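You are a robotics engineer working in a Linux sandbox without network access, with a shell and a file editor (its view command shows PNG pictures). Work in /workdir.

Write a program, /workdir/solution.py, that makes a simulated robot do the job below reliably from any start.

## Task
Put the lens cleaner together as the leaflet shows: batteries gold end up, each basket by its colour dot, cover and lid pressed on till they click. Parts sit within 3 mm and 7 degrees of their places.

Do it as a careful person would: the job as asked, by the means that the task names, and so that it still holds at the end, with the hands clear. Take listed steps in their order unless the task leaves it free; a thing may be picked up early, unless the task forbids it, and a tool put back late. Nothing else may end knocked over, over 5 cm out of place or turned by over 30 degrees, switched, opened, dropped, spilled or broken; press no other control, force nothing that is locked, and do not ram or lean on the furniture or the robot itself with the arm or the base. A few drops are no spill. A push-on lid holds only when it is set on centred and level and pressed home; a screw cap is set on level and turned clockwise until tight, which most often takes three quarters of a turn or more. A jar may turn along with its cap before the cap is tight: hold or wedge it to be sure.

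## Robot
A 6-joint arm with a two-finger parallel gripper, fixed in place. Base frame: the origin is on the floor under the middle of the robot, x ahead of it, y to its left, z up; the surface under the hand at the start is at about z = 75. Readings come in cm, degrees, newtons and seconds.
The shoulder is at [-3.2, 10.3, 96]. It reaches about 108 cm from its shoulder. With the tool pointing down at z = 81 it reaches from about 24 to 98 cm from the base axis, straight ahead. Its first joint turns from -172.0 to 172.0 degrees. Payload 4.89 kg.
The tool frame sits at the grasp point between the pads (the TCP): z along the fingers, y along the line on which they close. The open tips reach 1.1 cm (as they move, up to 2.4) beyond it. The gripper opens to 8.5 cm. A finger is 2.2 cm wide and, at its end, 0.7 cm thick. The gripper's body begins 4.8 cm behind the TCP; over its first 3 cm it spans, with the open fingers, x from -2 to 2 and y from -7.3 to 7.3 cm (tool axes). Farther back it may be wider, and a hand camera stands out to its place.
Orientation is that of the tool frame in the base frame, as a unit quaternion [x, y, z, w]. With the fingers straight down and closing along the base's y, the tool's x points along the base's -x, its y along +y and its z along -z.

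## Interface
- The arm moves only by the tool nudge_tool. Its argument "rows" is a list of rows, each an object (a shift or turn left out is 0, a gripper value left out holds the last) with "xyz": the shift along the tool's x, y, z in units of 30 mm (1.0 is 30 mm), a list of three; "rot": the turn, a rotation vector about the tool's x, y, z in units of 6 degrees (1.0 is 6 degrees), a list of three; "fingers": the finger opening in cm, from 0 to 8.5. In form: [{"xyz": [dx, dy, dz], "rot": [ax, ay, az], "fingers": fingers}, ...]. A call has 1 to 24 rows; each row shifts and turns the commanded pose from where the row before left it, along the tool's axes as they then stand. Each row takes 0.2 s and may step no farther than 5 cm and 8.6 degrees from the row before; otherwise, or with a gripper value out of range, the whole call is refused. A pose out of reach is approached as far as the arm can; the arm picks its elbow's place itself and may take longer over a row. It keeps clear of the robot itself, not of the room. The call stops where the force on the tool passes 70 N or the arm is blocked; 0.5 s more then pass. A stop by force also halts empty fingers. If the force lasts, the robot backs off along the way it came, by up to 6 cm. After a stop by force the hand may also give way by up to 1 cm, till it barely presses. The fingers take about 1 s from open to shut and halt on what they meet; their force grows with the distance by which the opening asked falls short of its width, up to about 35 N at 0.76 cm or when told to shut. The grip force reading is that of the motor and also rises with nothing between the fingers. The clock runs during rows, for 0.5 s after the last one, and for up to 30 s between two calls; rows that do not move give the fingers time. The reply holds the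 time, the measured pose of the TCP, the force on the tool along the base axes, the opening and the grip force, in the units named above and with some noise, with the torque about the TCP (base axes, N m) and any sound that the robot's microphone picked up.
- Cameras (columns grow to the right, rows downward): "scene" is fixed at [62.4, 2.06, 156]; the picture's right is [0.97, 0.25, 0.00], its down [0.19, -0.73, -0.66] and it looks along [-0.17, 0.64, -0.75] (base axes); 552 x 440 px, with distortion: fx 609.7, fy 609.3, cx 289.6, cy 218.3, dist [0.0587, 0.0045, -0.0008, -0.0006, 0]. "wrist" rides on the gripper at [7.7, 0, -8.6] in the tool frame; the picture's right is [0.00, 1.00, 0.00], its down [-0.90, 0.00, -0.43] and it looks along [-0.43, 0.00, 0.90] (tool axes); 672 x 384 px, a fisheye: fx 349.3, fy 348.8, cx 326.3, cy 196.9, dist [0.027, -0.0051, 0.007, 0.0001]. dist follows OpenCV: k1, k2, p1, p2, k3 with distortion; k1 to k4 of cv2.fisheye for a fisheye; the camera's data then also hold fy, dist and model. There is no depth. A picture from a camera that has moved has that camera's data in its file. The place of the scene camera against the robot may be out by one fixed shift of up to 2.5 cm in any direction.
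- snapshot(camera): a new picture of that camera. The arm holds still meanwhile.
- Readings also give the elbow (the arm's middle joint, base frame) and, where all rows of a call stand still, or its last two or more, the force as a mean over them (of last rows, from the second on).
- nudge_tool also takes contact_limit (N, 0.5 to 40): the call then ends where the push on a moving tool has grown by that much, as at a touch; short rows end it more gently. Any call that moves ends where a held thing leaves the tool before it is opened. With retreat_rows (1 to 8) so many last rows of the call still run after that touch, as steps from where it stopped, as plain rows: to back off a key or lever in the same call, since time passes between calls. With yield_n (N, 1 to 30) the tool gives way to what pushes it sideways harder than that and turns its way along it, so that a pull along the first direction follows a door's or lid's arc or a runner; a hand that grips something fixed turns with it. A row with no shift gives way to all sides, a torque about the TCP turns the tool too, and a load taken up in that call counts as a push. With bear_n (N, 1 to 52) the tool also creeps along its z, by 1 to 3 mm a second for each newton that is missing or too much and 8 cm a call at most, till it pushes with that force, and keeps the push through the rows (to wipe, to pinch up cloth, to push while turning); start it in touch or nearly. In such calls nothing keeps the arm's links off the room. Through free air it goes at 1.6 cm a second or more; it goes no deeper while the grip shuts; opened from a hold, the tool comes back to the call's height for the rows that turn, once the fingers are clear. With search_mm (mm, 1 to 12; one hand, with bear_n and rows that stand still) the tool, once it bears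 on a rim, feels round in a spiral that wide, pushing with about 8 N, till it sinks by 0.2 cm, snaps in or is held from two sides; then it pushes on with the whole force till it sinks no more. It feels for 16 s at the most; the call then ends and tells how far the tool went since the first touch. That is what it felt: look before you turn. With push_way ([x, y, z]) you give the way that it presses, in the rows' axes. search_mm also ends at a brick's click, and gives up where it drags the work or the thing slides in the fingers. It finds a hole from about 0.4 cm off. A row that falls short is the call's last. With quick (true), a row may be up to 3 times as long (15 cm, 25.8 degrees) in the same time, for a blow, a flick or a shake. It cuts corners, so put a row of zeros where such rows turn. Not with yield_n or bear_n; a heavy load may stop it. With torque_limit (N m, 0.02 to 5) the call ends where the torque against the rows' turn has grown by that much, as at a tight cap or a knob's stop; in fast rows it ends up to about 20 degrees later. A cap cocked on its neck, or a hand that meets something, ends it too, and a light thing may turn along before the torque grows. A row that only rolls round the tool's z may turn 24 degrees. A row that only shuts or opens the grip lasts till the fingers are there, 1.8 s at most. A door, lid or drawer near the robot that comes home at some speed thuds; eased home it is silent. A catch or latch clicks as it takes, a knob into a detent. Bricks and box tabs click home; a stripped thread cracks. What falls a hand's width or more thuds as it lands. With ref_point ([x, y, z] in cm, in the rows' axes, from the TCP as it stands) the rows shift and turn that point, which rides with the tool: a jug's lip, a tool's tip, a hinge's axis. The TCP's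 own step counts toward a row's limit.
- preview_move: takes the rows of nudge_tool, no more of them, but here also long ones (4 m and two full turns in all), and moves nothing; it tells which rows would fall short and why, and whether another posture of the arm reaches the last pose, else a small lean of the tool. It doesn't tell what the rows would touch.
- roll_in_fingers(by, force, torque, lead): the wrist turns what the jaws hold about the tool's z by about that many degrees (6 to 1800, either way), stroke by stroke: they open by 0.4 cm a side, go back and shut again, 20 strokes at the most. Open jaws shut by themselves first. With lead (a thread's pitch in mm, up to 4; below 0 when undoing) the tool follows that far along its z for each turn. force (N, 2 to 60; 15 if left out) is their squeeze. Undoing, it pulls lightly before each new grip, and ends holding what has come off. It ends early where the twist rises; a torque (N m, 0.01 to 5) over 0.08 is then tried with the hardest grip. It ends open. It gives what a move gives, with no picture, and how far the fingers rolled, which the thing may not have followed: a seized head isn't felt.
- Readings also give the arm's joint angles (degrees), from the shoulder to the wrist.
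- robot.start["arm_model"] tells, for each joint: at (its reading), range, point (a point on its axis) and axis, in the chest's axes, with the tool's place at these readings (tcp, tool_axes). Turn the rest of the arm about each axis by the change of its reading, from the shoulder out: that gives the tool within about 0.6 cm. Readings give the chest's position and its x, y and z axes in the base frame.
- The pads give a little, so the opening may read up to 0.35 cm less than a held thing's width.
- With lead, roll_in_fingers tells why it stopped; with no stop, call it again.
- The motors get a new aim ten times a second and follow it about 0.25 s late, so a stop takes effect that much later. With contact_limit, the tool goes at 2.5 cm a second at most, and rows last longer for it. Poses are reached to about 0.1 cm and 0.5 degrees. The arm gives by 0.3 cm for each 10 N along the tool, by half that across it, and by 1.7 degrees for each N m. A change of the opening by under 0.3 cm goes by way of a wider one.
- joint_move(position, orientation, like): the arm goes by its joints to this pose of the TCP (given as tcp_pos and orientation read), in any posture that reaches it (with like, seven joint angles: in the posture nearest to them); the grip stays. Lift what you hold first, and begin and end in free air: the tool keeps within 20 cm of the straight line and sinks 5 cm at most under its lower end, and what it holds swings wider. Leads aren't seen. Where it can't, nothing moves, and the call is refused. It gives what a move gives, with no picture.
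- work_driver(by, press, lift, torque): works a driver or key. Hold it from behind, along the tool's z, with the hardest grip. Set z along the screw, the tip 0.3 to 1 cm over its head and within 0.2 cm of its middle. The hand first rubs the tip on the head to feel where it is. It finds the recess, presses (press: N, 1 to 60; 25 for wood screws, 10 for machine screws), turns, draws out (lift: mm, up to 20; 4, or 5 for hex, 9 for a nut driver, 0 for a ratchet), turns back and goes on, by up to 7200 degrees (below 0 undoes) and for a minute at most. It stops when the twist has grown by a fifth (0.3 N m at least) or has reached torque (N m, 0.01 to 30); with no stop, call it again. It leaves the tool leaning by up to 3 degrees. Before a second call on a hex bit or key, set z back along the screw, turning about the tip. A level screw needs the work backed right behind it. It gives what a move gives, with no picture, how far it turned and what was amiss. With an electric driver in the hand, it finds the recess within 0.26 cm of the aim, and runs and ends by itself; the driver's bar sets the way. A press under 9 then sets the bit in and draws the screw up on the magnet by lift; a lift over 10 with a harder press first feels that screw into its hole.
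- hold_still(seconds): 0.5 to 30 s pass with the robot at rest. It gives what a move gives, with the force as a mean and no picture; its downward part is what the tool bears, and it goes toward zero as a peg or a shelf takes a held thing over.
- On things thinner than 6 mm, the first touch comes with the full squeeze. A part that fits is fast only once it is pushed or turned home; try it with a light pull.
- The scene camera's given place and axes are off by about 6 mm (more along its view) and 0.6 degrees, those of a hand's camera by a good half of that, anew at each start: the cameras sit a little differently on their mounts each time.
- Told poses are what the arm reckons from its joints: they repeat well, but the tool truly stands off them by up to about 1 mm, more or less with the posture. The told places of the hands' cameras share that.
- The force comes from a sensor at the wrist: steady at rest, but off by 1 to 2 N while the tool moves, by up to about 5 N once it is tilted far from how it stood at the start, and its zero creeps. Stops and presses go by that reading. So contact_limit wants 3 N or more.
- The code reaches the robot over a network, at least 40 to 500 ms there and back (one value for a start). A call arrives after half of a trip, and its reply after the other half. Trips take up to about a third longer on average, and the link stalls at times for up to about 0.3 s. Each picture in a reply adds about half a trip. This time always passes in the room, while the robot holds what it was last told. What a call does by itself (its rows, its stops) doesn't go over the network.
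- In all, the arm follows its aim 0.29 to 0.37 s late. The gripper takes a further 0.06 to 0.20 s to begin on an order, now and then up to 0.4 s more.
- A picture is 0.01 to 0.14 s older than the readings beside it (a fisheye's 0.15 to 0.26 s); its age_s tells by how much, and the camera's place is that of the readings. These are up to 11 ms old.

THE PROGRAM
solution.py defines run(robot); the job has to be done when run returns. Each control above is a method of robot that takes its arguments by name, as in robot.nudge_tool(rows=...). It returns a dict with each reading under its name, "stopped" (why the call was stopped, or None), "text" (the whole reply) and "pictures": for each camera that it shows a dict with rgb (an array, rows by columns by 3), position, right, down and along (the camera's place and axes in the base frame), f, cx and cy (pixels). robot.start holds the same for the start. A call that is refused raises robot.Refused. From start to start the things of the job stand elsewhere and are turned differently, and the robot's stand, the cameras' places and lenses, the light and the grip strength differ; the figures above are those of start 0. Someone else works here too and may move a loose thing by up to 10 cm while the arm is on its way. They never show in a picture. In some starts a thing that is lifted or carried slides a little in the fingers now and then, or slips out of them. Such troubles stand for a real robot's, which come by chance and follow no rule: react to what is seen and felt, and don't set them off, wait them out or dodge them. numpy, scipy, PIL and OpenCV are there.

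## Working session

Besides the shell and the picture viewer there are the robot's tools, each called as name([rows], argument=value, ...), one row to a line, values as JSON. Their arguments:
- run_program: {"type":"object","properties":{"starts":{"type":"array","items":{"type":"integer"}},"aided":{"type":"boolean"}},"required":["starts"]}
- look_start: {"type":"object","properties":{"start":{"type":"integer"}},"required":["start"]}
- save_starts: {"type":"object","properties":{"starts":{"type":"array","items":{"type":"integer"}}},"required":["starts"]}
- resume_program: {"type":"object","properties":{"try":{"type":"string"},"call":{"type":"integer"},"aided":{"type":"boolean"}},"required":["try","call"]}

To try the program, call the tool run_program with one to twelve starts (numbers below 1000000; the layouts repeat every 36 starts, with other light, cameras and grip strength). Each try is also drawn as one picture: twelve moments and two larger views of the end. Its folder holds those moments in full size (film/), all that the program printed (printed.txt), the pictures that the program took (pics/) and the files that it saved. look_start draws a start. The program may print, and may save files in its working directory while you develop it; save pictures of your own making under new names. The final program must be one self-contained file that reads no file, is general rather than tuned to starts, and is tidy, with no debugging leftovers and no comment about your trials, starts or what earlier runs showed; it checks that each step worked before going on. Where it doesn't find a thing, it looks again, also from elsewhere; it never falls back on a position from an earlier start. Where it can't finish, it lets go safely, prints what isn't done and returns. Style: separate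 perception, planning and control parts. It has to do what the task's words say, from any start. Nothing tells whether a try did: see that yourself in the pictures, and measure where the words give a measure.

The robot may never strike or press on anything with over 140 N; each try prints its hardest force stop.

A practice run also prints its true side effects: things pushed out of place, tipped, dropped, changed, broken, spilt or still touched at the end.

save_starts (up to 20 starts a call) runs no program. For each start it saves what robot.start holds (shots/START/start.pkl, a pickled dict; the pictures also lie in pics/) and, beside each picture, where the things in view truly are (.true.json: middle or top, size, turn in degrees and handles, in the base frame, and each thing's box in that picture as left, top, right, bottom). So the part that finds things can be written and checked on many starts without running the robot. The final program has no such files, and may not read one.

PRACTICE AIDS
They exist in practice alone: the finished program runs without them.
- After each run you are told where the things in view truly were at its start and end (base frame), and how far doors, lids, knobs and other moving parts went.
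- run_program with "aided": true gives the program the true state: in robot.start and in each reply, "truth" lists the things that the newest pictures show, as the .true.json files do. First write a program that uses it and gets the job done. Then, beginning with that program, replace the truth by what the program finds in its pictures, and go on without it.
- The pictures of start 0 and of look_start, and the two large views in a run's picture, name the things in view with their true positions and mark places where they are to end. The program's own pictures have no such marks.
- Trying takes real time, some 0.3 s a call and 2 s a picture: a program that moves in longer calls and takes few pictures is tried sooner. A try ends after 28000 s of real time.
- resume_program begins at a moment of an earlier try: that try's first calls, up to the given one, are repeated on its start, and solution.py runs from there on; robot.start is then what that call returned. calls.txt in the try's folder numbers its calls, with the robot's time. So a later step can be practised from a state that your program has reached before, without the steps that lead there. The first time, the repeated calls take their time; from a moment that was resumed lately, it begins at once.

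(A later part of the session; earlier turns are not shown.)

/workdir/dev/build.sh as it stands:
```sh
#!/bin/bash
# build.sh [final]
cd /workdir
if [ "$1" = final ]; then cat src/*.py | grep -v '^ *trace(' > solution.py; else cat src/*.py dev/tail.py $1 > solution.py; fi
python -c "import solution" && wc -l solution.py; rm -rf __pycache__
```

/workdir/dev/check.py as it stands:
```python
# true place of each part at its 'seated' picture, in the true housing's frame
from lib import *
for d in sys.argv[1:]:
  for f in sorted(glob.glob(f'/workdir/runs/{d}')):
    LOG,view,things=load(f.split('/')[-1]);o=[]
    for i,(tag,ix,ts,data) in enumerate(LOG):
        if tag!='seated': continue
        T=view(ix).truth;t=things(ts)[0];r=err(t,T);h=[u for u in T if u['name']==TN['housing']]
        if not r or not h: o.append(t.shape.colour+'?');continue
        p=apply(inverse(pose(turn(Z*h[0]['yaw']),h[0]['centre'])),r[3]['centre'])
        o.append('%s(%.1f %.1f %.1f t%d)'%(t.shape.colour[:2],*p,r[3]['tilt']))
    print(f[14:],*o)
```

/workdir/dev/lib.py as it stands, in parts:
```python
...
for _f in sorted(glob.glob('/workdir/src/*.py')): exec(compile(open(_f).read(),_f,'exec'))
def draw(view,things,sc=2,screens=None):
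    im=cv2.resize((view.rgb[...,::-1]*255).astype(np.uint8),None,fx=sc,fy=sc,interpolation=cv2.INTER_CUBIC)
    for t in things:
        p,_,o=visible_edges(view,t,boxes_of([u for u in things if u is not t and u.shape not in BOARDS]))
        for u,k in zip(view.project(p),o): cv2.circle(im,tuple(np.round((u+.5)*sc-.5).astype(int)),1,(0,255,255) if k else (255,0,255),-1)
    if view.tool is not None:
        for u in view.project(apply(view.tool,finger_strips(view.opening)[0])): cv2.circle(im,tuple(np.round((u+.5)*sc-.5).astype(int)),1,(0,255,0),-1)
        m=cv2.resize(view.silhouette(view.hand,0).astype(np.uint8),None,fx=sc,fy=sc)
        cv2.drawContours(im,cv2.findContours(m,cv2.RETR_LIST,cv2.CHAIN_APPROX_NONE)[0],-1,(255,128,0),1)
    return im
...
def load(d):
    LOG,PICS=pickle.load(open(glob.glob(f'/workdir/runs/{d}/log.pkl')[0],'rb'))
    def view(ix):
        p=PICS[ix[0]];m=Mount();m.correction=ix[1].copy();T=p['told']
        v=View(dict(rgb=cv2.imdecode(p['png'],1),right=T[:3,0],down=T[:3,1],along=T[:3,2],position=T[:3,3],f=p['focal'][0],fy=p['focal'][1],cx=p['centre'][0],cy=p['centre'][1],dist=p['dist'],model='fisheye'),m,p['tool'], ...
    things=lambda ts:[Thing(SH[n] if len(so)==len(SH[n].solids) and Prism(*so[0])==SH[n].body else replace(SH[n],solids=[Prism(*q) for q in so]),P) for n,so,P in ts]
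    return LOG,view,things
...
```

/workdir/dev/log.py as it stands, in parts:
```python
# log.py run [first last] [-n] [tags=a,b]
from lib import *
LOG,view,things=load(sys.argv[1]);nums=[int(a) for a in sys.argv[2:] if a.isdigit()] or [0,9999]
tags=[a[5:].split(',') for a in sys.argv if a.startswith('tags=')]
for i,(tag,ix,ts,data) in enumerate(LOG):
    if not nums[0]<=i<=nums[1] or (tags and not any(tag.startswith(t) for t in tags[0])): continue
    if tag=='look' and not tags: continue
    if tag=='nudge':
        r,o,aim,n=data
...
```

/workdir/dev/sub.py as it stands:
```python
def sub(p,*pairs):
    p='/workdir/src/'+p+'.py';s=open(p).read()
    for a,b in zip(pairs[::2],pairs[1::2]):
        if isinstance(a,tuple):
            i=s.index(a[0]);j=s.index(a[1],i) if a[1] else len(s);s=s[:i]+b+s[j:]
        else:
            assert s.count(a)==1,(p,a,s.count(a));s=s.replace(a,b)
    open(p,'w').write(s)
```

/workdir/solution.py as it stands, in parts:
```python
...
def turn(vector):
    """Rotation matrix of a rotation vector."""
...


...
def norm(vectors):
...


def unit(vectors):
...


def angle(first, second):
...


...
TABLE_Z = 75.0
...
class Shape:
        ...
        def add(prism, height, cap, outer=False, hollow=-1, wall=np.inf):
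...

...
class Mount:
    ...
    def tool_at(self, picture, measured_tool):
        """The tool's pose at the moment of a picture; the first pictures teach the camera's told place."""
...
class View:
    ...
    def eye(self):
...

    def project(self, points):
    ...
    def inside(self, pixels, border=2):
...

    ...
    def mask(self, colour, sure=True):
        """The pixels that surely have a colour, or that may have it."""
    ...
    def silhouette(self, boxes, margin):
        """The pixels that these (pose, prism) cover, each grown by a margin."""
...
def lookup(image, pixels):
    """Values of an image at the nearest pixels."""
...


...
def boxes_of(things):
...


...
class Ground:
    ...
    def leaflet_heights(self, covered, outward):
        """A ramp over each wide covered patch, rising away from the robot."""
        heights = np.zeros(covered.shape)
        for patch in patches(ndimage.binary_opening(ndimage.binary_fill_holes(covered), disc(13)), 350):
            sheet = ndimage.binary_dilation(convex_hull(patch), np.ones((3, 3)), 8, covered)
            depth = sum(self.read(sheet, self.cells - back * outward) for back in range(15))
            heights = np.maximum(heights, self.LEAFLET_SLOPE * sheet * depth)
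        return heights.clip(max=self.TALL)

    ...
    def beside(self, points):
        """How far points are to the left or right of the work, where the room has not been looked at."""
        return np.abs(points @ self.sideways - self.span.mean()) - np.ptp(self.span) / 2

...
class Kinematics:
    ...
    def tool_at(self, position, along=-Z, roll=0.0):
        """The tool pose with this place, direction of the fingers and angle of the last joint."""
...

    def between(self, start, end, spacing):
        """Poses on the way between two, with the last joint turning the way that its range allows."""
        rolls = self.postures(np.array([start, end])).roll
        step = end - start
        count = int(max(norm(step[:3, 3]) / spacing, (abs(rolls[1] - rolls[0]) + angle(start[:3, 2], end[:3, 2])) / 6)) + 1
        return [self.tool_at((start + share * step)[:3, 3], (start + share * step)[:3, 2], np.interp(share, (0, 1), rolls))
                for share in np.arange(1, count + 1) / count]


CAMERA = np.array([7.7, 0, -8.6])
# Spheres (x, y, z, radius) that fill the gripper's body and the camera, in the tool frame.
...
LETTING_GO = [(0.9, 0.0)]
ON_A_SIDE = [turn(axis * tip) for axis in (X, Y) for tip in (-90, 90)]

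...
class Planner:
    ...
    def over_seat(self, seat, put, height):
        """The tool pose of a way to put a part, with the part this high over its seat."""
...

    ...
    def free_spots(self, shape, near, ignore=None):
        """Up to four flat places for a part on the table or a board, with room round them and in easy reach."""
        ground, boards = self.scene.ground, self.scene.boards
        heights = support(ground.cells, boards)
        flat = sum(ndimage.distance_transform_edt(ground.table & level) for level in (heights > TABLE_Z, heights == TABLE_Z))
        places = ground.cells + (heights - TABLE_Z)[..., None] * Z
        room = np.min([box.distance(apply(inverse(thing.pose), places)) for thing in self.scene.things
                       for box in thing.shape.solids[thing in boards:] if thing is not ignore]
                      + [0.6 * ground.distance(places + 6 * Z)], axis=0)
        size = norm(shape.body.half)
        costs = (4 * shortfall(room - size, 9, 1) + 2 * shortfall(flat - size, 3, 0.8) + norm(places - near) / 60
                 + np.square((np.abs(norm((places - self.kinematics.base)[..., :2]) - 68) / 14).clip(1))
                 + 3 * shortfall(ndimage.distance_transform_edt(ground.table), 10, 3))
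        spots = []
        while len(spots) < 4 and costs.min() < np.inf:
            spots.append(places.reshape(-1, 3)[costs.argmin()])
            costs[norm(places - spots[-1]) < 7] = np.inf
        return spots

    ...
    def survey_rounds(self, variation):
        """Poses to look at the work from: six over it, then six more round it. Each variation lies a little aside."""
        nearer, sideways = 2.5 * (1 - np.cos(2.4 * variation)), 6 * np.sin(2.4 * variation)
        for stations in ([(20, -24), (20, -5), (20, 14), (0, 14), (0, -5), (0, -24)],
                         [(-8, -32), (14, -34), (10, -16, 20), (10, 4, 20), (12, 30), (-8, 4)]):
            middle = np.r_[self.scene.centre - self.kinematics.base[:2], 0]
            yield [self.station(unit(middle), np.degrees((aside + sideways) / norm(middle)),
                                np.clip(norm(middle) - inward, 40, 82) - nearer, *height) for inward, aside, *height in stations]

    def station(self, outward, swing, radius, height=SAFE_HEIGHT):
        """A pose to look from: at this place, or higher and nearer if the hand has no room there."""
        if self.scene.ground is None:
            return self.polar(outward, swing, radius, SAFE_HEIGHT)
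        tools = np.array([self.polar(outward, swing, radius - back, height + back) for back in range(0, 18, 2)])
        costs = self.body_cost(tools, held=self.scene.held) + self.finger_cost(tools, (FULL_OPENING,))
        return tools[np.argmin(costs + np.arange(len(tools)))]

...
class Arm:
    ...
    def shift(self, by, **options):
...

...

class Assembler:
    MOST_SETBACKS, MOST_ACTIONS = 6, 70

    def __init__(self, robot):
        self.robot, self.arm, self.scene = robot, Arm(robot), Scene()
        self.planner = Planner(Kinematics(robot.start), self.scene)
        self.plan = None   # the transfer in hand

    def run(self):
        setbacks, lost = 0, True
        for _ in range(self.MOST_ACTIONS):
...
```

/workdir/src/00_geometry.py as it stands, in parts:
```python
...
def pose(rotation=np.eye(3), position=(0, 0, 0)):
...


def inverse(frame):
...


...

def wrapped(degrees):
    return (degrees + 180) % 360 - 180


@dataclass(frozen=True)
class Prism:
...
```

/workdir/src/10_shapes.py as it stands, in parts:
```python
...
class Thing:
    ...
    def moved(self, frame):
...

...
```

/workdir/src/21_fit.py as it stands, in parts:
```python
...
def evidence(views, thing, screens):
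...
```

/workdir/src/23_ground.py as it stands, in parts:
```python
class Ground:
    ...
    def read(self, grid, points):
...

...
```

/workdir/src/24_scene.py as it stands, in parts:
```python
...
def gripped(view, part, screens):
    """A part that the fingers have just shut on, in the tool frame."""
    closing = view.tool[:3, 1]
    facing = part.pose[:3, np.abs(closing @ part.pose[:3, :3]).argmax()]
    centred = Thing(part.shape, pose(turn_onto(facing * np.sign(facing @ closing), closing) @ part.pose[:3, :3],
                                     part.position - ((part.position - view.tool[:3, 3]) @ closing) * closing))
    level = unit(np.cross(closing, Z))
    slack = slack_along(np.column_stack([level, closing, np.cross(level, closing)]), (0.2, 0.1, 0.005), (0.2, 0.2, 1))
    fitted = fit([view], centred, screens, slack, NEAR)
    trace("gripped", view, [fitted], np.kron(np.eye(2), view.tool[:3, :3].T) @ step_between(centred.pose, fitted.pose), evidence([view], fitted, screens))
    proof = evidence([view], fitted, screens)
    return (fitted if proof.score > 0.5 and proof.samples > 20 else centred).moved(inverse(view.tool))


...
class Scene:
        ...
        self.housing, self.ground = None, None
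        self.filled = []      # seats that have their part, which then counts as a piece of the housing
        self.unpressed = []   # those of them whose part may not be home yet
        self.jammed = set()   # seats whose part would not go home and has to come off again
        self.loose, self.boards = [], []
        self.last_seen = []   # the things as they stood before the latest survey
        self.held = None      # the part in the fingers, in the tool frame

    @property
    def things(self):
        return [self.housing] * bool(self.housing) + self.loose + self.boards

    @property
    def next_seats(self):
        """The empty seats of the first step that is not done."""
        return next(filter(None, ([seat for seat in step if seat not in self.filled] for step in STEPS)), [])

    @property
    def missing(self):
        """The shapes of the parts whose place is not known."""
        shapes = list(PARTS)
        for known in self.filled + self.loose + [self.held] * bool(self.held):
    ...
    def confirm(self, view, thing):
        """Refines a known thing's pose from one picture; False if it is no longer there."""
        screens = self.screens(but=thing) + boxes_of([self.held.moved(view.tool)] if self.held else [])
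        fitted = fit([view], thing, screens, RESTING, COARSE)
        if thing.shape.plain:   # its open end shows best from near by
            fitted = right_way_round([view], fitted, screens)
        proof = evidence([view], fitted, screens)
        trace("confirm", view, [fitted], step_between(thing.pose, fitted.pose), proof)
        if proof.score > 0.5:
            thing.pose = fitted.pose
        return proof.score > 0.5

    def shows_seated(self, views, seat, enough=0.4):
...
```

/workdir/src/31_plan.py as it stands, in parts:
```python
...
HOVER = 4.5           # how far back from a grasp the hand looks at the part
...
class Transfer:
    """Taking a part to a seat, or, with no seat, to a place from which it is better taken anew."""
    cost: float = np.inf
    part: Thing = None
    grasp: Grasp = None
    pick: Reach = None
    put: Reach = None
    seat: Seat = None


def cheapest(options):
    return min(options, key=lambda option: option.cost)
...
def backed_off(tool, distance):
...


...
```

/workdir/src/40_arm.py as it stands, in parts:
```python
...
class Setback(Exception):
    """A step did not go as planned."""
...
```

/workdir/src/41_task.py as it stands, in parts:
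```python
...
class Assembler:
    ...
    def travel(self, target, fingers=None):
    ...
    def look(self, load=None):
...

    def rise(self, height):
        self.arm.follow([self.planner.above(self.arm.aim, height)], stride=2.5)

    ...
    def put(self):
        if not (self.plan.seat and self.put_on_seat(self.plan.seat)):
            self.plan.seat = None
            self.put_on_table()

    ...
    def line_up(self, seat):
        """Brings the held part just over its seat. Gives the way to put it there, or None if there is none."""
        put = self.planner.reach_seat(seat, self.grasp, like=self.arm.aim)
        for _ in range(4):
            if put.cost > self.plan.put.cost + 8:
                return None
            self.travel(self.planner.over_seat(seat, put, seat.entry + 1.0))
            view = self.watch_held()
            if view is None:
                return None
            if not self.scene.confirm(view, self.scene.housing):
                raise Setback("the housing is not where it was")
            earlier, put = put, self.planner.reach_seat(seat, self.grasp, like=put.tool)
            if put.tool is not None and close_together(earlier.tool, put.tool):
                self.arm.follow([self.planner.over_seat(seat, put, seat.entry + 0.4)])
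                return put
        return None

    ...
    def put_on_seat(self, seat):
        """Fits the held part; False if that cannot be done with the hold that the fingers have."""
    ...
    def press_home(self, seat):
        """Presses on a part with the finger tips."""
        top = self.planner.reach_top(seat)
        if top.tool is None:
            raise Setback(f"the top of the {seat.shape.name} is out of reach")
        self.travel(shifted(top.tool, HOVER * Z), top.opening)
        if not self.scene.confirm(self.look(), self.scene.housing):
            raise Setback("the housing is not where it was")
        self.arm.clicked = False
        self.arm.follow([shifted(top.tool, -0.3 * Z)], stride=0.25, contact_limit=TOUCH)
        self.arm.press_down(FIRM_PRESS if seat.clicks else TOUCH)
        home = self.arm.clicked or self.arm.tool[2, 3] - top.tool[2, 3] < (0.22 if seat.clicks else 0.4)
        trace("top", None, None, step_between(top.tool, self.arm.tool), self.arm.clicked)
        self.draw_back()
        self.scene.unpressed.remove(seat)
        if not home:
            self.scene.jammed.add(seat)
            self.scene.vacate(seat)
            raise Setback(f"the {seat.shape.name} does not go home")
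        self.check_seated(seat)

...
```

run_program(starts=[37,40,43,46], aided=true)

```text
start 37: the program ran to its end; ended at 447 s after 215 calls; force stops 0; side effects: none; picture: runs/016_start37/film.png
truly, at the start (base frame, cm): lens cleaner housing middle [75.1, 56.6, 77.0], turned -16.0 degrees; green battery middle [93.0, 53.8, 77.5], turned -86.0 degrees; green battery middle [74.4, 30.9, 77.5], turned 20.0 degrees; rinsing tank middle [55.8, 56.5, 77.0], turned 95.0 degrees; red lens basket middle [51.3, 65.4, 77.2], turned 84.0 degrees; blue lens basket middle [59.7, 67.3, 77.2], turned -132.0 degrees; battery cover middle [83.3, 45.9, 77.4], turned -10.0 degrees; tank lid middle [68.9, 68.4, 76.6], turned -74.0 degrees
truly, at the end (base frame, cm): lens cleaner housing middle [75.1, 56.6, 77.0], turned -16.0 degrees; rinsing tank middle [73.0, 57.1, 78.2], turned -16.0 degrees; battery cover middle [78.7, 55.5, 79.4], turned -16.0 degrees; tank lid middle [73.0, 57.1, 79.7], turned 164.0 degrees; first lens cleaner parts board middle [60.2, 65.1, 75.4], turned -46.0 degrees; lens cleaner leaflet middle [80.5, 80.2, 88.3], turned -45.0 degrees; second lens cleaner parts board middle [82.6, 42.6, 75.9], turned -45.0 degrees; funnel middle [58.0, 83.4, 78.1], turned -5.0 degrees; lens solution bottle middle [102.8, 39.8, 85.6], turned -38.0 degrees; blue-capped travel bottle middle [104.9, 61.9, 79.0], turned -35.0 degrees; blue flip lid middle [109.8, 58.2, 83.7], turned to -0.0 degrees (shut 0.0, open 150.0); bottle cap middle [109.9, 58.2, 82.4], turned -70.0 degrees; blue-capped travel bottle middle [109.9, 58.2, 79.0], turned -70.0 degrees
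truly, parts that move: pump head slides from 0 (shut) to 13 (open) mm: -0 at the start, -0 to -0 on the way, -0 at the end; blue flip lid turns from 0 (shut) to 150 (open) degrees: -0 at the start, -0 to -0 on the way, -0 at the end; blue flip lid turns from 0 (shut) to 150 (open) degrees: -0 at the start, -0 to -0 on the way, -0 at the end; blue flip lid turns from 0 (shut) to 150 (open) degrees: -0 at the start, -0 to -0 on the way, -0 at the end; pink flip lid turns from 0 (shut) to 150 (open) degrees: -0 at the start, -0 to -0 on the way, -0 at the end
Setback: the battery cover slipped out of the fingers.
A catch has let go.
The lens cleaner is put together.

start 40: the program ran to its end; ended at 445 s after 186 calls; force stops 0; side effects: none; picture: runs/016_start40/film.png
truly, at the start (base frame, cm): lens cleaner housing middle [64.7, 53.8, 77.0], turned -72.0 degrees; green battery middle [58.4, 32.0, 77.5], turned -11.0 degrees; green battery middle [57.2, 42.8, 77.5], turned 10.0 degrees; rinsing tank middle [49.3, 39.4, 76.2], turned -139.0 degrees; red lens basket middle [37.4, 64.0, 76.4], turned -82.0 degrees; blue lens basket middle [50.9, 48.4, 76.2], turned -132.0 degrees; battery cover middle [73.7, 44.4, 77.4], turned 15.0 degrees; tank lid middle [55.2, 63.3, 76.6], turned -130.0 degrees; pump head middle [92.0, 36.4, 99.8], slid to -0.0 (shut 0.0, open 1.3); screw pump middle [92.2, 36.2, 86.5], turned -38.0 degrees; second lens cleaner parts board middle [72.2, 38.1, 75.9], turned -52.0 degrees
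truly, at the end (base frame, cm): lens cleaner housing middle [64.8, 53.8, 77.0], turned -72.0 degrees; rinsing tank middle [64.2, 55.8, 78.2], turned -72.0 degrees; battery cover middle [65.9, 50.2, 79.4], turned 108.0 degrees; tank lid middle [64.2, 55.8, 79.7], turned -72.0 degrees; first lens cleaner parts board middle [49.6, 61.4, 75.4], turned -45.0 degrees; lens cleaner leaflet middle [73.5, 78.0, 88.3], turned -43.0 degrees; second lens cleaner parts board middle [72.2, 38.1, 75.9], turned -52.0 degrees; blue flip lid middle [94.3, 58.3, 83.7], turned to -0.0 degrees (shut 0.0, open 150.0); bottle cap middle [94.3, 58.3, 82.4], turned -35.0 degrees; screw pump middle [92.2, 36.2, 86.5], turned -38.0 degrees; blue-capped travel bottle middle [94.3, 58.3, 79.0], turned -35.0 degrees; funnel middle [47.4, 79.9, 78.1], turned -5.0 degrees; lens solution bottle middle [92.2, 36.2, 85.6], turned -38.0 degrees; blue flip lid middle [99.2, 54.6, 83.7], turned to -0.0 degrees (shut 0.0, open 150.0); bottle cap middle [99.3, 54.6, 82.4], turned -70.0 degrees; blue-capped travel bottle middle [99.3, 54.6, 79.0], turned -70.0 degrees
truly, parts that move: pump head slides from 0 (shut) to 13 (open) mm: -0 at the start, -0 to -0 on the way, -0 at the end; blue flip lid turns from 0 (shut) to 150 (open) degrees: -0 at the start, -0 to -0 on the way, -0 at the end; blue flip lid turns from 0 (shut) to 150 (open) degrees: -0 at the start, -0 to -0 on the way, -0 at the end; blue flip lid turns from 0 (shut) to 150 (open) degrees: -0 at the start, -0 to -0 on the way, -0 at the end; middle desk drawer slides from 0 (shut) to 390 (open) mm: 0 at the start, 0 to 0 on the way, 0 at the end
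A catch has let go.
The lens cleaner is put together.

start 43: the program ran to its end; ended at 541 s after 262 calls; force stops 0; side effects: none; picture: runs/016_start43/film.png
truly, at the start (base frame, cm): lens cleaner housing middle [62.7, 65.5, 77.0], turned -171.0 degrees; green battery middle [77.6, 50.7, 78.3], turned -16.0 degrees; green battery middle [56.2, 57.0, 77.5], turned -163.0 degrees; rinsing tank middle [48.6, 76.9, 77.0], turned -125.0 degrees; red lens basket middle [38.3, 65.4, 76.4], turned -128.0 degrees; blue lens basket middle [46.5, 84.3, 76.7], turned -20.0 degrees; battery cover middle [71.6, 57.5, 77.4], turned 65.0 degrees; tank lid middle [58.4, 76.0, 76.6], turned -128.0 degrees
truly, at the end (base frame, cm): lens cleaner housing middle [62.7, 65.5, 77.0], turned -171.0 degrees; rinsing tank middle [64.8, 65.8, 78.2], turned -171.0 degrees; battery cover middle [59.0, 64.9, 79.4], turned 9.0 degrees; tank lid middle [64.8, 65.8, 79.7], turned -171.0 degrees; first lens cleaner parts board middle [49.6, 75.5, 75.4], turned -45.0 degrees; second lens cleaner parts board middle [72.0, 49.1, 75.9], turned -31.0 degrees; lens cleaner leaflet middle [73.1, 91.3, 88.3], turned -49.0 degrees; blue flip lid middle [94.3, 72.4, 83.7], turned to -0.0 degrees (shut 0.0, open 150.0); bottle cap middle [94.3, 72.4, 82.4], turned -35.0 degrees; lens solution bottle middle [92.2, 50.3, 85.6], turned -38.0 degrees; blue-capped travel bottle middle [94.3, 72.4, 79.0], turned -35.0 degrees; blue flip lid middle [99.3, 68.7, 83.7], turned to -0.0 degrees (shut 0.0, open 150.0); funnel middle [47.4, 94.0, 78.1], turned -5.0 degrees; bottle cap middle [99.3, 68.7, 82.4], turned -70.0 degrees; blue-capped travel bottle middle [99.3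, 68.7, 79.0], turned -70.0 degrees
truly, parts that move: pump head slides from 0 (shut) to 13 (open) mm: -0 at the start, -0 to -0 on the way, -0 at the end; blue flip lid turns from 0 (shut) to 150 (open) degrees: -0 at the start, -0 to -0 on the way, -0 at the end; blue flip lid turns from 0 (shut) to 150 (open) degrees: -0 at the start, -0 to -0 on the way, -0 at the end; blue flip lid turns from 0 (shut) to 150 (open) degrees: -0 at the start, -0 to -0 on the way, -0 at the end; top desk drawer slides from 0 (shut) to 390 (open) mm: 0 at the start, 0 to 0 on the way, 0 at the end; pink flip lid turns from 0 (shut) to 150 (open) degrees: -0 at the start, -0 to -0 on the way, -0 at the end
A catch has let go.
Setback: the housing is not where it was.
Setback: the housing is not where it was.
Setback: the housing is not where it was.
Setback: the housing is not where it was.
The lens cleaner is put together.

start 46: the program ran to its end; ended at 544 s after 243 calls; force stops 0; side effects: none; picture: runs/016_start46/film.png
truly, at the start (base frame, cm): lens cleaner housing middle [45.3, 54.0, 77.0], turned -158.0 degrees; green battery middle [62.3, 52.5, 78.3], turned -122.0 degrees; green battery middle [49.6, 43.0, 75.7], turned 137.0 degrees; rinsing tank middle [47.9, 72.6, 77.0], turned 97.0 degrees; red lens basket middle [31.9, 76.5, 76.4], turned -53.0 degrees; blue lens basket middle [36.3, 63.3, 77.2], turned -115.0 degrees; battery cover middle [59.6, 55.7, 77.4], turned 132.0 degrees; tank lid middle [42.1, 80.3, 76.6], turned -28.0 degrees; second lens cleaner parts board middle [60.7, 49.6, 75.9], turned -46.0 degrees; pump head middle [81.4, 47.0, 99.8], slid to -0.0 (shut 0.0, open 1.3); screw pump middle [81.6, 46.8,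 86.5], turned -38.0 degrees; lens solution bottle middle [81.6, 46.8, 85.6], turned -38.0 degrees
truly, at the end (base frame, cm): lens cleaner housing middle [45.3, 54.0, 77.0], turned -158.0 degrees; rinsing tank middle [47.3, 54.8, 78.2], turned 22.0 degrees; battery cover middle [41.8, 52.6, 79.4], turned -157.0 degrees; tank lid middle [47.3, 54.8, 79.7], turned 22.0 degrees; second lens cleaner parts board middle [60.7, 49.6, 75.9], turned -46.0 degrees; first lens cleaner parts board middle [38.8, 71.2, 75.4], turned -38.0 degrees; pump head middle [81.4, 47.0, 99.8], slid to -0.0 (shut 0.0, open 1.3); screw pump middle [81.6, 46.8, 86.5], turned -38.0 degrees; lens solution bottle middle [81.6, 46.8, 85.6], turned -38.0 degrees; lens cleaner leaflet middle [60.2, 89.0, 88.3], turned -48.0 degrees; blue flip lid middle [83.6, 68.9, 83.7], turned to -0.0 degrees (shut 0.0, open 150.0); bottle cap middle [83.7, 68.9, 82.4], turned -35.0 degrees; funnel middle [36.8, 90.5, 78.1], turned -5.0 degrees; blue-capped travel bottle middle [83.7, 68.9, 79.0], turned -35.0 degrees; blue flip lid middle [88.6, 65.2, 83.7], turned to -0.0 degrees (shut 0.0, open 150.0)
truly, parts that move: pump head slides from 0 (shut) to 13 (open) mm: -0 at the start, -0 to -0 on the way, -0 at the end; pink flip lid turns from 0 (shut) to 150 (open) degrees: -0 at the start, -0 to -0 on the way, -0 at the end; blue flip lid turns from 0 (shut) to 150 (open) degrees: -0 at the start, -0 to -0 on the way, -0 at the end; blue flip lid turns from 0 (shut) to 150 (open) degrees: -0 at the start, -0 to -0 on the way, -0 at the end; blue flip lid turns from 0 (shut) to 150 (open) degrees: -0 at the start, -0 to -0 on the way, -0 at the end
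A catch has let go.
Setback: the red basket slipped out of the fingers.
Setback: the red basket slipped out of the fingers.
The lens cleaner is put together.
```

```bash
cd /workdir && python dev/check.py '016_*'; for s in 37 40 43 46; do echo == $s; python dev/log.py 016_start$s | grep -E "plan  red|SETBACK|heard|top " | sed 's/{.bear_n[^}]*}//; s/{.contact[^}]*}//' | cut -c1-130; done; python dev/log.py 016_start43 | grep -B1 -E "SETBACK"
```

```text
016_start37 gr(3.8 -0.9 1.1 t0) gr(3.8 0.9 1.1 t0) sl(3.8 -0.1 2.5 t0) sl(3.8 -0.1 2.4 t0) mi(-2.1 0.0 1.2 t0) bl(-0.5 -0.0 1.8 t0) re(-3.5 0.0 1.8 t0) te(-2.2 -0.1 2.7 t0)
016_start40 gr(3.9 -1.0 1.1 t0) gr(3.8 1.1 1.1 t0) sl(3.8 -0.1 2.5 t0) sl(3.8 -0.1 2.4 t0) mi(-2.1 0.0 1.2 t0) bl(-0.5 -0.0 1.8 t0) re(-3.6 0.0 1.8 t0) te(-2.1 0.0 2.7 t0)
016_start43 gr(3.8 0.9 1.1 t0) gr(3.8 -0.9 1.1 t0) sl(3.7 0.0 2.5 t0) sl(3.7 0.0 2.4 t0) mi(-2.0 0.0 1.2 t0) bl(-0.6 0.1 1.8 t0) re(-3.5 0.2 1.8 t0) te(-2.1 0.0 2.7 t0)
016_start46 gr(3.7 1.0 1.1 t0) gr(3.8 -1.0 1.1 t0) sl(3.8 -0.0 2.5 t0) sl(3.8 -0.0 2.4 t0) mi(-2.2 0.0 1.2 t0) bl(-0.7 0.1 1.8 t0) re(-3.7 -0.0 1.8 t0) te(-2.2 0.0 2.7 t0)
== 37
61 SETBACK  the battery cover slipped out of the fingers
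88  n 20 t137 [78.63 55.27 82.20] F [-0.37, 0.34, 3.35] w 2.79   {'heard': 'snap'}
98  n 3 t148 [78.67 55.20 82.29] F [-0.73, 0.72, -0.49] w 2.79   {'heard': 'pop'}
105  n 22 t159 [79.22 55.96 83.54] F [-1.99, -0.4, 6.08] w 1.48   row 22: TOUCH {'heard': 'snap'}
108 top  [0.06 0.04 -0.04 0.2 -0.4 -0.0] True
133 plan  red basket False 3.04 2.48 45.03 45.00
148 plan  red basket False 3.31 2.48 44.90 45.00
182 plan  red basket False 20.42 2.48 45.02 45.00
197 plan  red basket True 7.13 2.48 25.00 64.49
234  n 13 t420 [72.66 57.33 81.66] F [-1.0, -0.6, -0.6] w 4.08   row 11: TOUCH {'heard': 'snap'}
== 40
64  n 20 t115 [65.89 50.26 81.76] F [0.4, 0.5, 0.5] w 4.72   row 19: TOUCH {'heard': 'snap'}
73  n 3 t126 [65.93 50.29 81.89] F [0.53, 0.56, -0.49] w 4.72   {'heard': 'pop'}
80  n 22 t140 [66.02 50.22 83.41] F [-0.93, -0.12, 5.45] w 1.48   row 22: TOUCH {'heard': 'snap'}
83 top  [0.05 0.05 0.05 0.1 0.0 -0.2] True
109 plan  red basket False 2.96 2.48 44.99 45.00
123 plan  red basket False 2.95 2.48 44.94 45.00
158 plan  red basket False 20.43 2.48 44.97 45.00
172 plan  red basket True 7.90 2.48 35.01 55.04
200  n 13 t415 [64.13 55.74 82.19] F [0.0, 0.6, -0.6] w 4.12   row 10: TOUCH {'heard': 'snap'}
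== 43
64  n 20 t103 [58.93 65.01 81.84] F [-1.63, -1.73, 5.37] w 4.68   row 20: TOUCH {'heard': 'snap'}
73  n 3 t113 [58.94 65.04 81.95] F [-0.36, 0.21, -0.68] w 4.68   {'heard': 'pop'}
80  n 22 t124 [59.02 65.02 83.46] F [-1.09, -0.83, 7.16] w 1.48   row 22: TOUCH {'heard': 'snap'}
83 top  [0.07 -0.00 0.06 0.2 -0.2 0.1] True
108 plan  red basket False 2.99 2.48 45.12 45.00
140 plan  red basket True 7.88 2.48 24.93 65.03
149 SETBACK  the housing is not where it was
169 SETBACK  the housing is not where it was
196 SETBACK  the housing is not where it was
223 SETBACK  the housing is not where it was
255 plan  red basket True 2.03 2.48 8.14 8.00
298  n 7 t516 [64.36 65.84 81.70] F [-1.44, -1.05, 12.93] w 4.09   {'heard': 'snap'}
== 46
82  n 20 t159 [41.84 52.52 82.33] F [0.4, 0.3, -0.4] w 2.81   row 19: TOUCH {'heard': 'snap'}
90  n 3 t168 [41.85 52.56 82.56] F [0.01, 0.7, -0.57] w 2.81   {'heard': 'pop'}
97  n 21 t180 [41.78 52.54 83.35] F [0.0, 0.6, 0.4] w 1.52   row 20: TOUCH {'heard': 'snap'}
100 top  [0.01 -0.03 0.05 0.1 0.0 0.2] True
125 plan  red basket False 3.50 2.48 44.92 45.00
140 plan  red basket False 3.38 2.48 45.11 45.00
146 SETBACK  the red basket slipped out of the fingers
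166 plan  red basket False 3.11 2.48 44.95 45.00
201 plan  red basket False 20.63 2.48 45.07 45.00
215 plan  red basket True 6.62 2.48 25.00 65.06
220 SETBACK  the red basket slipped out of the fingers
239 plan  red basket True 7.14 2.48 24.88 65.00
269  n 7 t518 [47.38 54.77 81.89] F [-1.4, -2.45, 13.08] w 4.1   {'heard': 'snap'}
148 confirm housing [-0.02 0.02 0.00 0.0 -0.0 0.2] (0.39, 0.79, 0.48, 14)
149 SETBACK  the housing is not where it was
--
168 confirm housing [0.11 0.04 0.00 0.0 0.0 3.4] (0.37, 0.77, 0.48, 13)
169 SETBACK  the housing is not where it was
--
195 confirm housing [-0.01 -0.01 0.00 0.0 -0.0 1.4] (0.39, 0.81, 0.48, 13)
196 SETBACK  the housing is not where it was
--
222 confirm housing [-0.01 0.03 0.00 0.0 0.0 -2.7] (0.41, 0.82, 0.49, 14)
223 SETBACK  the housing is not where it was
```

```bash
cd /workdir && cat > /tmp/a.py <<'EOF'
exec(open('/workdir/dev/lib.py').read())
import collections
R=collections.defaultdict(list)
for f in sorted(glob.glob('runs/01[0-6]*/log.pkl')):
    d=f.split('/')[1]
    LOG=pickle.load(open(f,'rb'))[0]
    for i,l in enumerate(LOG):
        if l[0] in('confirm','seated'):
            e=l[3][1];R[l[0],l[2][0][0]].append((e[3],e[0],d[1:3]+'/'+d[9:]+':%d'%i))
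for k in sorted(R): print(k,len(R[k]),sorted(R[k])[:9 if k[1]=='housing' else 3],'| low',sorted(a[1] for a in R[k] if a[1]>.3)[:8])
EOF
python /tmp/a.py; cat dev/show.py; python dev/show.py 016_start43 1 148 147
```

```text
('confirm', 'battery') 143 [(35, 0.68, '13/44:60'), (35, 0.77, '13/44:64'), (37, 0.71, '14/41:46')] | low [0.36, 0.43, 0.61, 0.65, 0.65, 0.67, 0.68, 0.68]
('confirm', 'battery cover') 66 [(36, 0.66, '14/47:82'), (55, 0.55, '14/48:279'), (67, 0.71, '16/46:71')] | low [0.48, 0.48, 0.52, 0.54, 0.55, 0.57, 0.6, 0.62]
('confirm', 'blue basket') 63 [(28, 0.72, '10/14:110'), (63, 0.83, '13/38:215'), (64, 0.6, '13/39:509')] | low [0.6, 0.64, 0.65, 0.68, 0.69, 0.71, 0.72, 0.72]
('confirm', 'housing') 783 [(11, 0.59, '16/43:242'), (12, 0.57, '16/43:188'), (13, 0.37, '16/43:168'), (13, 0.39, '16/43:195'), (14, 0.39, '16/43:148'), (14, 0.41, '16/43:222'), (14, 0.54, '16/43:215'), (36, 0.81, '11/12:163'), (38, 0.88, '11/12:156')] | low [0.37, 0.39, 0.39, 0.41, 0.53, 0.54, 0.57, 0.57]
('confirm', 'red basket') 262 [(52, 0.56, '16/40:156'), (52, 0.63, '16/37:146'), (52, 0.65, '16/46:199')] | low [0.56, 0.56, 0.56, 0.58, 0.59, 0.6, 0.6, 0.61]
('confirm', 'rinsing tank') 65 [(101, 0.62, '15/46:129'), (124, 0.78, '14/38:186'), (125, 0.75, '13/36:197')] | low [0.62, 0.63, 0.63, 0.63, 0.65, 0.66, 0.67, 0.67]
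('confirm', 'tank lid') 134 [(64, 0.53, '14/49:234'), (70, 0.78, '11/12:146'), (70, 0.88, '14/48:529')] | low [0.36, 0.49, 0.51, 0.53, 0.53, 0.54, 0.59, 0.59]
('seated', 'battery') 102 [(12, 0.41, '13/41:145'), (22, 0.54, '14/41:170'), (22, 0.55, '12/32:49')] | low [0.41, 0.54, 0.54, 0.54, 0.54, 0.55, 0.57, 0.58]
('seated', 'battery cover') 54 [(44, 0.87, '16/40:86'), (49, 0.81, '16/46:103'), (50, 0.85, '16/43:86')] | low [0.63, 0.65, 0.69, 0.71, 0.71, 0.72, 0.72, 0.72]
('seated', 'blue basket') 46 [(0, 0.0, '11/7:137'), (6, 0.56, '13/39:525'), (38, 0.69, '16/40:153')] | low [0.56, 0.69, 0.76, 0.78, 0.79, 0.8, 0.81, 0.81]
('seated', 'red basket') 45 [(22, 0.77, '16/37:219'), (23, 0.72, '10/21:138'), (23, 0.74, '10/27:142')] | low [0.56, 0.61, 0.61, 0.62, 0.67, 0.68, 0.69, 0.7]
('seated', 'rinsing tank') 49 [(122, 0.67, '13/45:157'), (122, 0.69, '14/47:181'), (122, 0.71, '15/40:108')] | low [0.67, 0.67, 0.69, 0.7, 0.7, 0.71, 0.71, 0.71]
('seated', 'tank lid') 46 [(66, 0.85, '10/21:171'), (70, 0.77, '14/48:562'), (70, 0.88, '11/12:173')] | low [0.72, 0.74, 0.75, 0.75, 0.76, 0.76, 0.77, 0.78]
# show.py run scale idx...   -> dev/a.png
from lib import *
LOG,view,things=load(sys.argv[1]);ims=[];sc=float(sys.argv[2])
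for i in map(int,sys.argv[3:]):
    tag,ix,ts,data=LOG[i];im=draw(view(ix),things(ts))
    if sc>=1.5: im=im[:700,300:1010]
    im=cv2.resize(im,None,fx=sc/2,fy=sc/2,interpolation=cv2.INTER_AREA);cv2.putText(im,f'{i} {tag}',(3,14),0,.5,(0,255,255));ims.append(im)
c=2 if sc!=1.5 else 3
while len(ims)>1 and len(ims)%c: ims.append(ims[0]*0)
cv2.imwrite('dev/a.png',np.vstack([np.hstack(ims[i:i+c]) for i in range(0,len(ims),c)]))
```

View /workdir/dev/a.png

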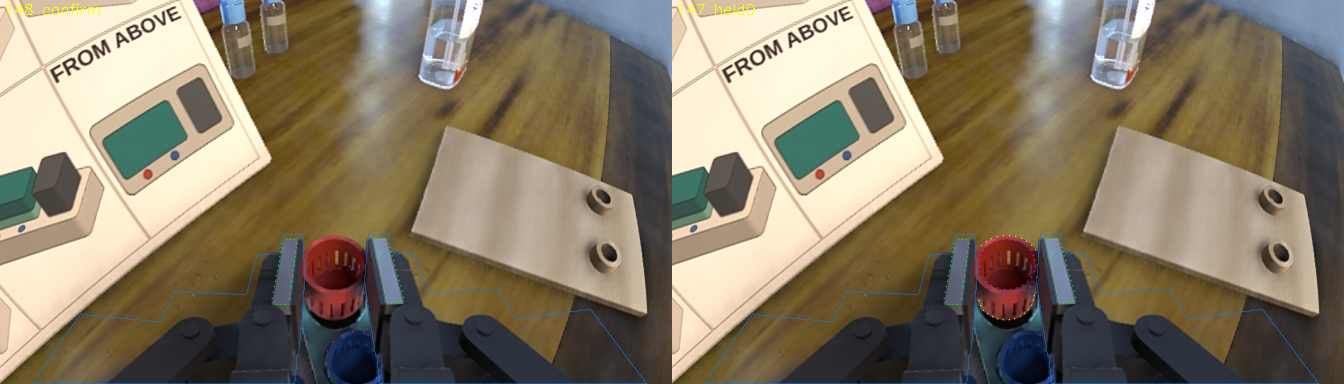

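```bash
cd /workdir && cat > /tmp/e.py <<'EOF'
exec(open('dev/sub.py').read())
sub('24_scene',
'''"""Refines a known thing's pose from one picture; False if it is no longer there."""''',
'''"""Refines a known thing's pose from one picture; False if the picture does not show it there."""''',
'''        if proof.score > 0.5:
            thing.pose = fitted.pose
        return proof.score > 0.5
''','''        if proof.convincing:
            thing.pose = fitted.pose
        return proof.convincing
''',
'''    proof = evidence([view], fitted, screens)
    return (fitted if proof.score > 0.5 and proof.samples > 20 else centred).moved(inverse(view.tool))
''','''    return (fitted if evidence([view], fitted, screens).convincing else centred).moved(inverse(view.tool))
''')
sub('21_fit','''    @property
    def weight(self):''','''    @property
    def convincing(self):
        return self.score > 0.5 and self.samples > 22

    @property
    def weight(self):''')
sub('31_plan','''    seat: Seat = None

''','''    seat: Seat = None
    tries: int = 0   # how often the part has been brought to its seat with this hold

''')
sub('41_task',
'''    def rise(self, height):''','''    def check_housing(self, view):
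        """Refines the housing's pose. Where the view does not show it, the hand looks again from farther back."""
        if not self.scene.confirm(view, self.scene.housing):
            here = self.arm.aim
            self.travel(backed_off(here, 2 * HOVER))
            if not self.scene.confirm(self.look(), self.scene.housing):
                raise Setback("the housing is not where it was")
            self.travel(here)

    def rise(self, height):''',
'''            if not self.scene.confirm(view, self.scene.housing):
                raise Setback("the housing is not where it was")
            earlier, put''','''            self.check_housing(view)
            earlier, put''',
'''        if not self.scene.confirm(self.look(), self.scene.housing):
            raise Setback("the housing is not where it was")
        self.arm.clicked = False''','''        self.check_housing(self.look())
        self.arm.clicked = False''',
'''        if not (self.plan.seat and self.put_on_seat(self.plan.seat)):
''','''        self.plan.tries += 1
        if not (self.plan.seat and self.plan.tries <= 2 and self.put_on_seat(self.plan.seat)):
''')
EOF
python /tmp/e.py; cat src/*.py | grep -v '^ *trace(' | awk 'length>120' | wc -l; for f in src/*.py; do grep -v '^ *trace(' $f | awk -v f=$f 'length>120{print f": "$0}'; done
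```

```text
16
src/22_find.py:                 filled[filled] = thing.distance(self.points[filled]) > (1.2 if thing.shape.colour == shape.colour else 0.3)
src/23_ground.py:     """A map of the table: where things have shown its top to be, and how high the things stand that are no part of the job."""
src/23_ground.py:         self.cells = np.stack(np.meshgrid(self.corner[0] + across, self.corner[1] + across, TABLE_Z, indexing="ij"), -1)[:, :, 0]
src/23_ground.py:         pale = {view: cv2.morphologyEx((view.pale & foreign[view]).astype(np.uint8), cv2.MORPH_CLOSE, disc(21)) for view in views}
src/23_ground.py:         self.gaps = np.where(solid, 0.5 - ndimage.distance_transform_edt(solid), ndimage.distance_transform_edt(~solid) - 0.5)
src/23_ground.py:         """For each cell, the share of its sightings at these heights that the masks mark; none count against a backdrop."""
src/23_ground.py:         return ndimage.map_coordinates(self.gaps, np.moveaxis(points - self.cells[0, 0], -1, 0), order=1, mode="nearest")
src/30_body.py:         self.offset, self.wrist, self.hand = (points[5] - self.base) @ axes[1], abs(to_tool @ axes[5]), to_tool @ axes[6]
src/30_body.py:         count = int(max(norm(step[:3, 3]) / spacing, (abs(rolls[1] - rolls[0]) + angle(start[:3, 2], end[:3, 2])) / 6)) + 1
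src/30_body.py:         return [self.tool_at((start + share * step)[:3, 3], (start + share * step)[:3, 2], np.interp(share, (0, 1), rolls))
src/31_plan.py:         flat = sum(ndimage.distance_transform_edt(ground.table & level) for level in (heights > TABLE_Z, heights == TABLE_Z))
src/31_plan.py:         """Poses of a shape at these spots, on one of these faces and any way round, and the cost of taking each anew."""
src/31_plan.py:         from_top = np.reshape([self.kinematics.tool_at(rest[:3, 3] + Z, -rest[:3, 2] - 1.1 * Z) for rest in poses], (-1, 4, 4))
src/31_plan.py:         return self.kinematics.tool_at(self.kinematics.base * [1, 1, 0] + radius * turn(Z * swing) @ outward + (TABLE_Z + height) * Z)
src/31_plan.py:                                 np.clip(norm(middle) - inward, 40, 82) - nearer, *height) for inward, aside, *height in stations]
src/41_task.py:             self.arm.shift((self.planner.over_seat(seat, put, seat.entry + 1.0)[2, 3] - self.arm.aim[2, 3]) * Z, stride=0.5)
```

```bash
cd /workdir && cp -r src /tmp/src_before_tidy && cat > src/23_ground.py <<'EOF'
# =============================================================================
# Perception: what else stands on the table
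# =============================================================================

def disc(width):
    return cv2.getStructuringElement(cv2.MORPH_ELLIPSE, (width, width))


def patches(mask, smallest):
    labels, count = ndimage.label(mask, np.ones((3, 3)))
    return [labels == label for label in range(1, count + 1) if (labels == label).sum() >= smallest]


def convex_hull(mask):
    corners = cv2.convexHull(np.argwhere(mask)[:, ::-1].astype(np.int32))
    return cv2.fillConvexPoly(np.zeros(mask.shape, np.uint8), corners, 1) > 0


def depth_in(mask):
    """For each cell of a mask, how far it is to the nearest cell outside."""
    return ndimage.distance_transform_edt(mask)


class Ground:
    """A map of the table in cells of 1 cm: where its top is known to be, and how high other things stand on it."""
    RADIUS = 60
    LOW, TALL = 9.0, 27.0
    LEAFLET_SLOPE = 2.0

    def __init__(self, views, centre, known, earlier=None):
        self.corner = np.asarray(centre[:2]) - self.RADIUS
        xs, ys = self.corner[:, None] + np.arange(2 * self.RADIUS)
        self.cells = np.stack(np.meshgrid(xs, ys, TABLE_Z, indexing="ij"), axis=-1)[:, :, 0]
        at_work = np.min([thing.distance(self.cells) for thing in known], axis=0) < 1.5
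        self.table = convex_hull(at_work | (earlier.read(earlier.table, self.cells) if earlier else False))
        self.outward = unit(np.r_[centre[:2], 0])
        self.sideways = np.cross(Z, self.outward)
        self.span = np.percentile(self.cells[self.table] @ self.sideways, (0, 100))
        self.heights = self.clutter_heights(views, known, at_work)
        solid = self.heights[..., None] > np.arange(self.TALL + 12)
        self.gaps = np.where(solid, 0.5 - depth_in(solid), depth_in(~solid) - 0.5)

    def clutter_heights(self, views, known, at_work):
        """The heights of the pale or clear things that are no part of the job."""
        foreign = {view: ~view.silhouette(view.hand + boxes_of(known), 0.4) for view in views}
        pale = {view: cv2.morphologyEx((view.pale & foreign[view]).astype(np.uint8), cv2.MORPH_CLOSE, disc(21))
                for view in views}
        covered = (self.share(pale, foreign) > 0.55) & ~at_work
        for patch in patches(covered, 1):   # what reaches in front of the work is the floor
            covered[patch] = (self.cells[patch] @ self.outward).min() > (self.cells[at_work] @ self.outward).min()
        heights = self.leaflet_heights(covered)
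        pale_above = self.share(pale, foreign, range(11, 20, 2), heights > 0)
        for patch in patches(ndimage.binary_opening(covered & (heights == 0), np.ones((2, 2))), 5):
            tall = np.ptp(self.cells[patch], axis=0).max() > 11 or np.sum(pale_above[patch] > 0.6) > 3
            heights[patch] = self.TALL if tall else self.LOW
        return heights

    def share(self, masks, usable, heights=(0,), backdrop=None):
        """For each cell, the share of its sightings at these heights that the masks mark.

        A sighting with a cell of the backdrop behind it does not count.
        """
        seen, marked = np.zeros((2, *self.cells.shape[:2]))
        for view, height in itertools.product(masks, heights):
            points = self.cells + height * Z
            pixels = view.project(points)
            shown = view.inside(pixels) & lookup(usable[view], pixels)
            if backdrop is not None:
                shown &= ~self.read(backdrop, points + (points - view.eye) * height / (view.eye[2] - TABLE_Z - height))
            seen += shown
            marked += shown * lookup(masks[view], pixels)
        return marked / seen.clip(len(heights))

    def leaflet_heights(self, covered):
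        """A ramp over each wide covered patch, rising away from the robot."""
        heights = np.zeros(covered.shape)
        for patch in patches(ndimage.binary_opening(ndimage.binary_fill_holes(covered), disc(13)), 350):
            sheet = ndimage.binary_dilation(convex_hull(patch), np.ones((3, 3)), 8, covered)
            depth = sum(self.read(sheet, self.cells - back * self.outward) for back in range(15))
            heights = np.maximum(heights, self.LEAFLET_SLOPE * sheet * depth)
        return heights.clip(max=self.TALL)

    def read(self, grid, points):
        return lookup(grid, (points[..., :2] - self.corner)[..., ::-1])

    def beside(self, points):
        """How far points are to the left or right of the work, where the room has not been looked at."""
        return np.abs(points @ self.sideways - self.span.mean()) - np.ptp(self.span) / 2

    def distance(self, points):
        indices = np.moveaxis(points - self.cells[0, 0], -1, 0)
        return ndimage.map_coordinates(self.gaps, indices, order=1, mode="nearest")


EOF
cat > /tmp/e.py <<'EOF'
exec(open('dev/sub.py').read())
sub('22_find','''                filled[filled] = thing.distance(self.points[filled]) > (1.2 if thing.shape.colour == shape.colour else 0.3)
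''','''                margin = 1.2 if thing.shape.colour == shape.colour else 0.3
                filled[filled] = thing.distance(self.points[filled]) > margin
''')
sub('30_body','''        self.offset, self.wrist, self.hand = (points[5] - self.base) @ axes[1], abs(to_tool @ axes[5]), to_tool @ axes[6]
''','''        self.offset = (points[5] - self.base) @ axes[1]
        self.wrist, self.hand = abs(to_tool @ axes[5]), to_tool @ axes[6]
''',
('        step = end - start\n','CAMERA ='),
'''        turning = abs(rolls[1] - rolls[0]) + angle(start[:3, 2], end[:3, 2])
        count = int(max(norm(end[:3, 3] - start[:3, 3]) / spacing, turning / 6)) + 2
        return [self.tool_at(blend[:3, 3], blend[:3, 2], roll)
                for blend, roll in zip(np.linspace(start, end, count)[1:], np.linspace(*rolls, count)[1:])]


''')
sub('31_plan','''sum(ndimage.distance_transform_edt(ground.table & level) for level in (heights > TABLE_Z, heights == TABLE_Z))''',
'''depth_in(ground.table & (heights > TABLE_Z)) + depth_in(ground.table & (heights == TABLE_Z))''',
'ndimage.distance_transform_edt(ground.table), 10','depth_in(ground.table), 10',
'''"""Poses of a shape at these spots, on one of these faces and any way round, and the cost of taking each anew."""''',
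'''"""Poses of a shape at these spots, on these faces and any way round, and the cost of taking each anew."""''',
'''        from_top = np.reshape([self.kinematics.tool_at(rest[:3, 3] + Z, -rest[:3, 2] - 1.1 * Z) for rest in poses], (-1, 4, 4))
''','''        from_top = np.reshape([self.kinematics.tool_at(rest[:3, 3] + Z, -rest[:3, 2] - 1.1 * Z)
                               for rest in poses], (-1, 4, 4))
''',
'''        return self.kinematics.tool_at(self.kinematics.base * [1, 1, 0] + radius * turn(Z * swing) @ outward + (TABLE_Z + height) * Z)
''','''        on_axis = np.r_[self.kinematics.base[:2], TABLE_Z + height]
        return self.kinematics.tool_at(on_axis + radius * turn(Z * swing) @ outward)
''',
('        for stations in ([(20, -24)','    def station('),
'''        middle = np.r_[self.scene.centre - self.kinematics.base[:2], 0]
        for stations in SURVEY_ROUNDS:
            yield [self.station(unit(middle), np.degrees((aside + sideways) / norm(middle)),
                                np.clip(norm(middle) - inward, 40, 82) - nearer, *height)
                   for inward, aside, *height in stations]

''',
'''ON_A_SIDE = [''','''SURVEY_ROUNDS = [   # places to look from: toward the robot and to the left of the work, and the height if it is low
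    [(20, -24), (20, -5), (20, 14), (0, 14), (0, -5), (0, -24)],
    [(-8, -32), (14, -34), (10, -16, 20), (10, 4, 20), (12, 30), (-8, 4)]]
ON_A_SIDE = [''')
sub('41_task','''            self.arm.shift((self.planner.over_seat(seat, put, seat.entry + 1.0)[2, 3] - self.arm.aim[2, 3]) * Z, stride=0.5)
''','''            clear = self.planner.over_seat(seat, put, seat.entry + 1.0)
            self.arm.shift((clear[2, 3] - self.arm.aim[2, 3]) * Z, stride=0.5)
''','MOST_SETBACKS, MOST_ACTIONS = 6, 70','MOST_SETBACKS, MOST_ACTIONS = 16, 90',
'''class Assembler:
''','''class Assembler:
    """Fits the parts one by one. After any setback it surveys the table and goes on from what it finds."""
''')
EOF
python /tmp/e.py; dev/build.sh final; awk 'length>120' solution.py; python -m pyflakes solution.py 2>&1 | head; python - <<'EOF'
import re,ast
s=open('/workdir/solution.py').read();t=ast.parse(s)
names=set()
for n in ast.walk(t):
    if isinstance(n,(ast.FunctionDef,ast.ClassDef)): names.add(n.name)
    if isinstance(n,ast.Name) and isinstance(n.ctx,ast.Store): names.add(n.id)
    if isinstance(n,ast.Attribute) and isinstance(n.ctx,ast.Store): names.add(n.attr)
    if isinstance(n,ast.alias): names.add(n.asname or n.name)
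print([n for n in names if len(re.findall(r'\b'+n+r'\b',s))<2])
print([l for l in s.splitlines() if re.search(r'trace|truth|debug|trial|open\(|pickle',l)])
EOF
```

```text
1981 solution.py
python3.13: No module named pyflakes
['wrapped']
[]
```

```bash
cd /workdir && cat > /tmp/e.py <<'EOF'
exec(open('dev/sub.py').read())
sub('00_geometry','''def wrapped(degrees):
    return (degrees + 180) % 360 - 180


''','')
EOF
python /tmp/e.py; sed -i 's/^def draw(view/def wrapped(d): return (d+180)%360-180\ndef draw(view/' dev/lib.py; dev/build.sh; OMP_NUM_THREADS=1 timeout 560 python dev/t15.py '012_*' | cut -c1-200
```

```text
2018 solution.py
battery [(0.75, '20'), (0.77, '012/6'), (0.78, '35'), (0.8, '29')] false [0.49, 0.5, 0.5]
battery cover [(0.76, '33'), (0.78, '29'), (0.78, '012/29'), (0.79, '012/22')] false [0.36, 0.49, 0.51]
rinsing tank [(0.84, '012/22'), (0.85, '012/29'), (0.86, '29'), (0.86, '012/34')] false [0.48, 0.49]
red basket [(0.71, '1'), (0.71, '012/19'), (0.71, '012/19'), (0.71, '012/35')] false [0.13, 0.14, 0.16]
blue basket [(0.69, '012/29'), (0.69, '012/29'), (0.71, '29'), (0.71, '29')] false [0.5, 0.5, 0.5]
tank lid [(0.86, '012/26'), (0.88, '7'), (0.88, '33'), (0.88, '012/19')] false []
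wide board [(0.73, '29'), (0.73, '29'), (0.77, '012/22'), (0.78, '012/34')] false [0.32, 0.32, 0.45]
ringed board [(0.68, '7'), (0.68, '7'), (0.68, '29'), (0.68, '29')] false [0.51, 0.53, 0.53]
housing [(0.82, '7'), (0.83, '012/24'), (0.84, '13'), (0.84, '012/22')] false [0.13, 0.21]
time 10.091313891940647 21.562599182128906
```

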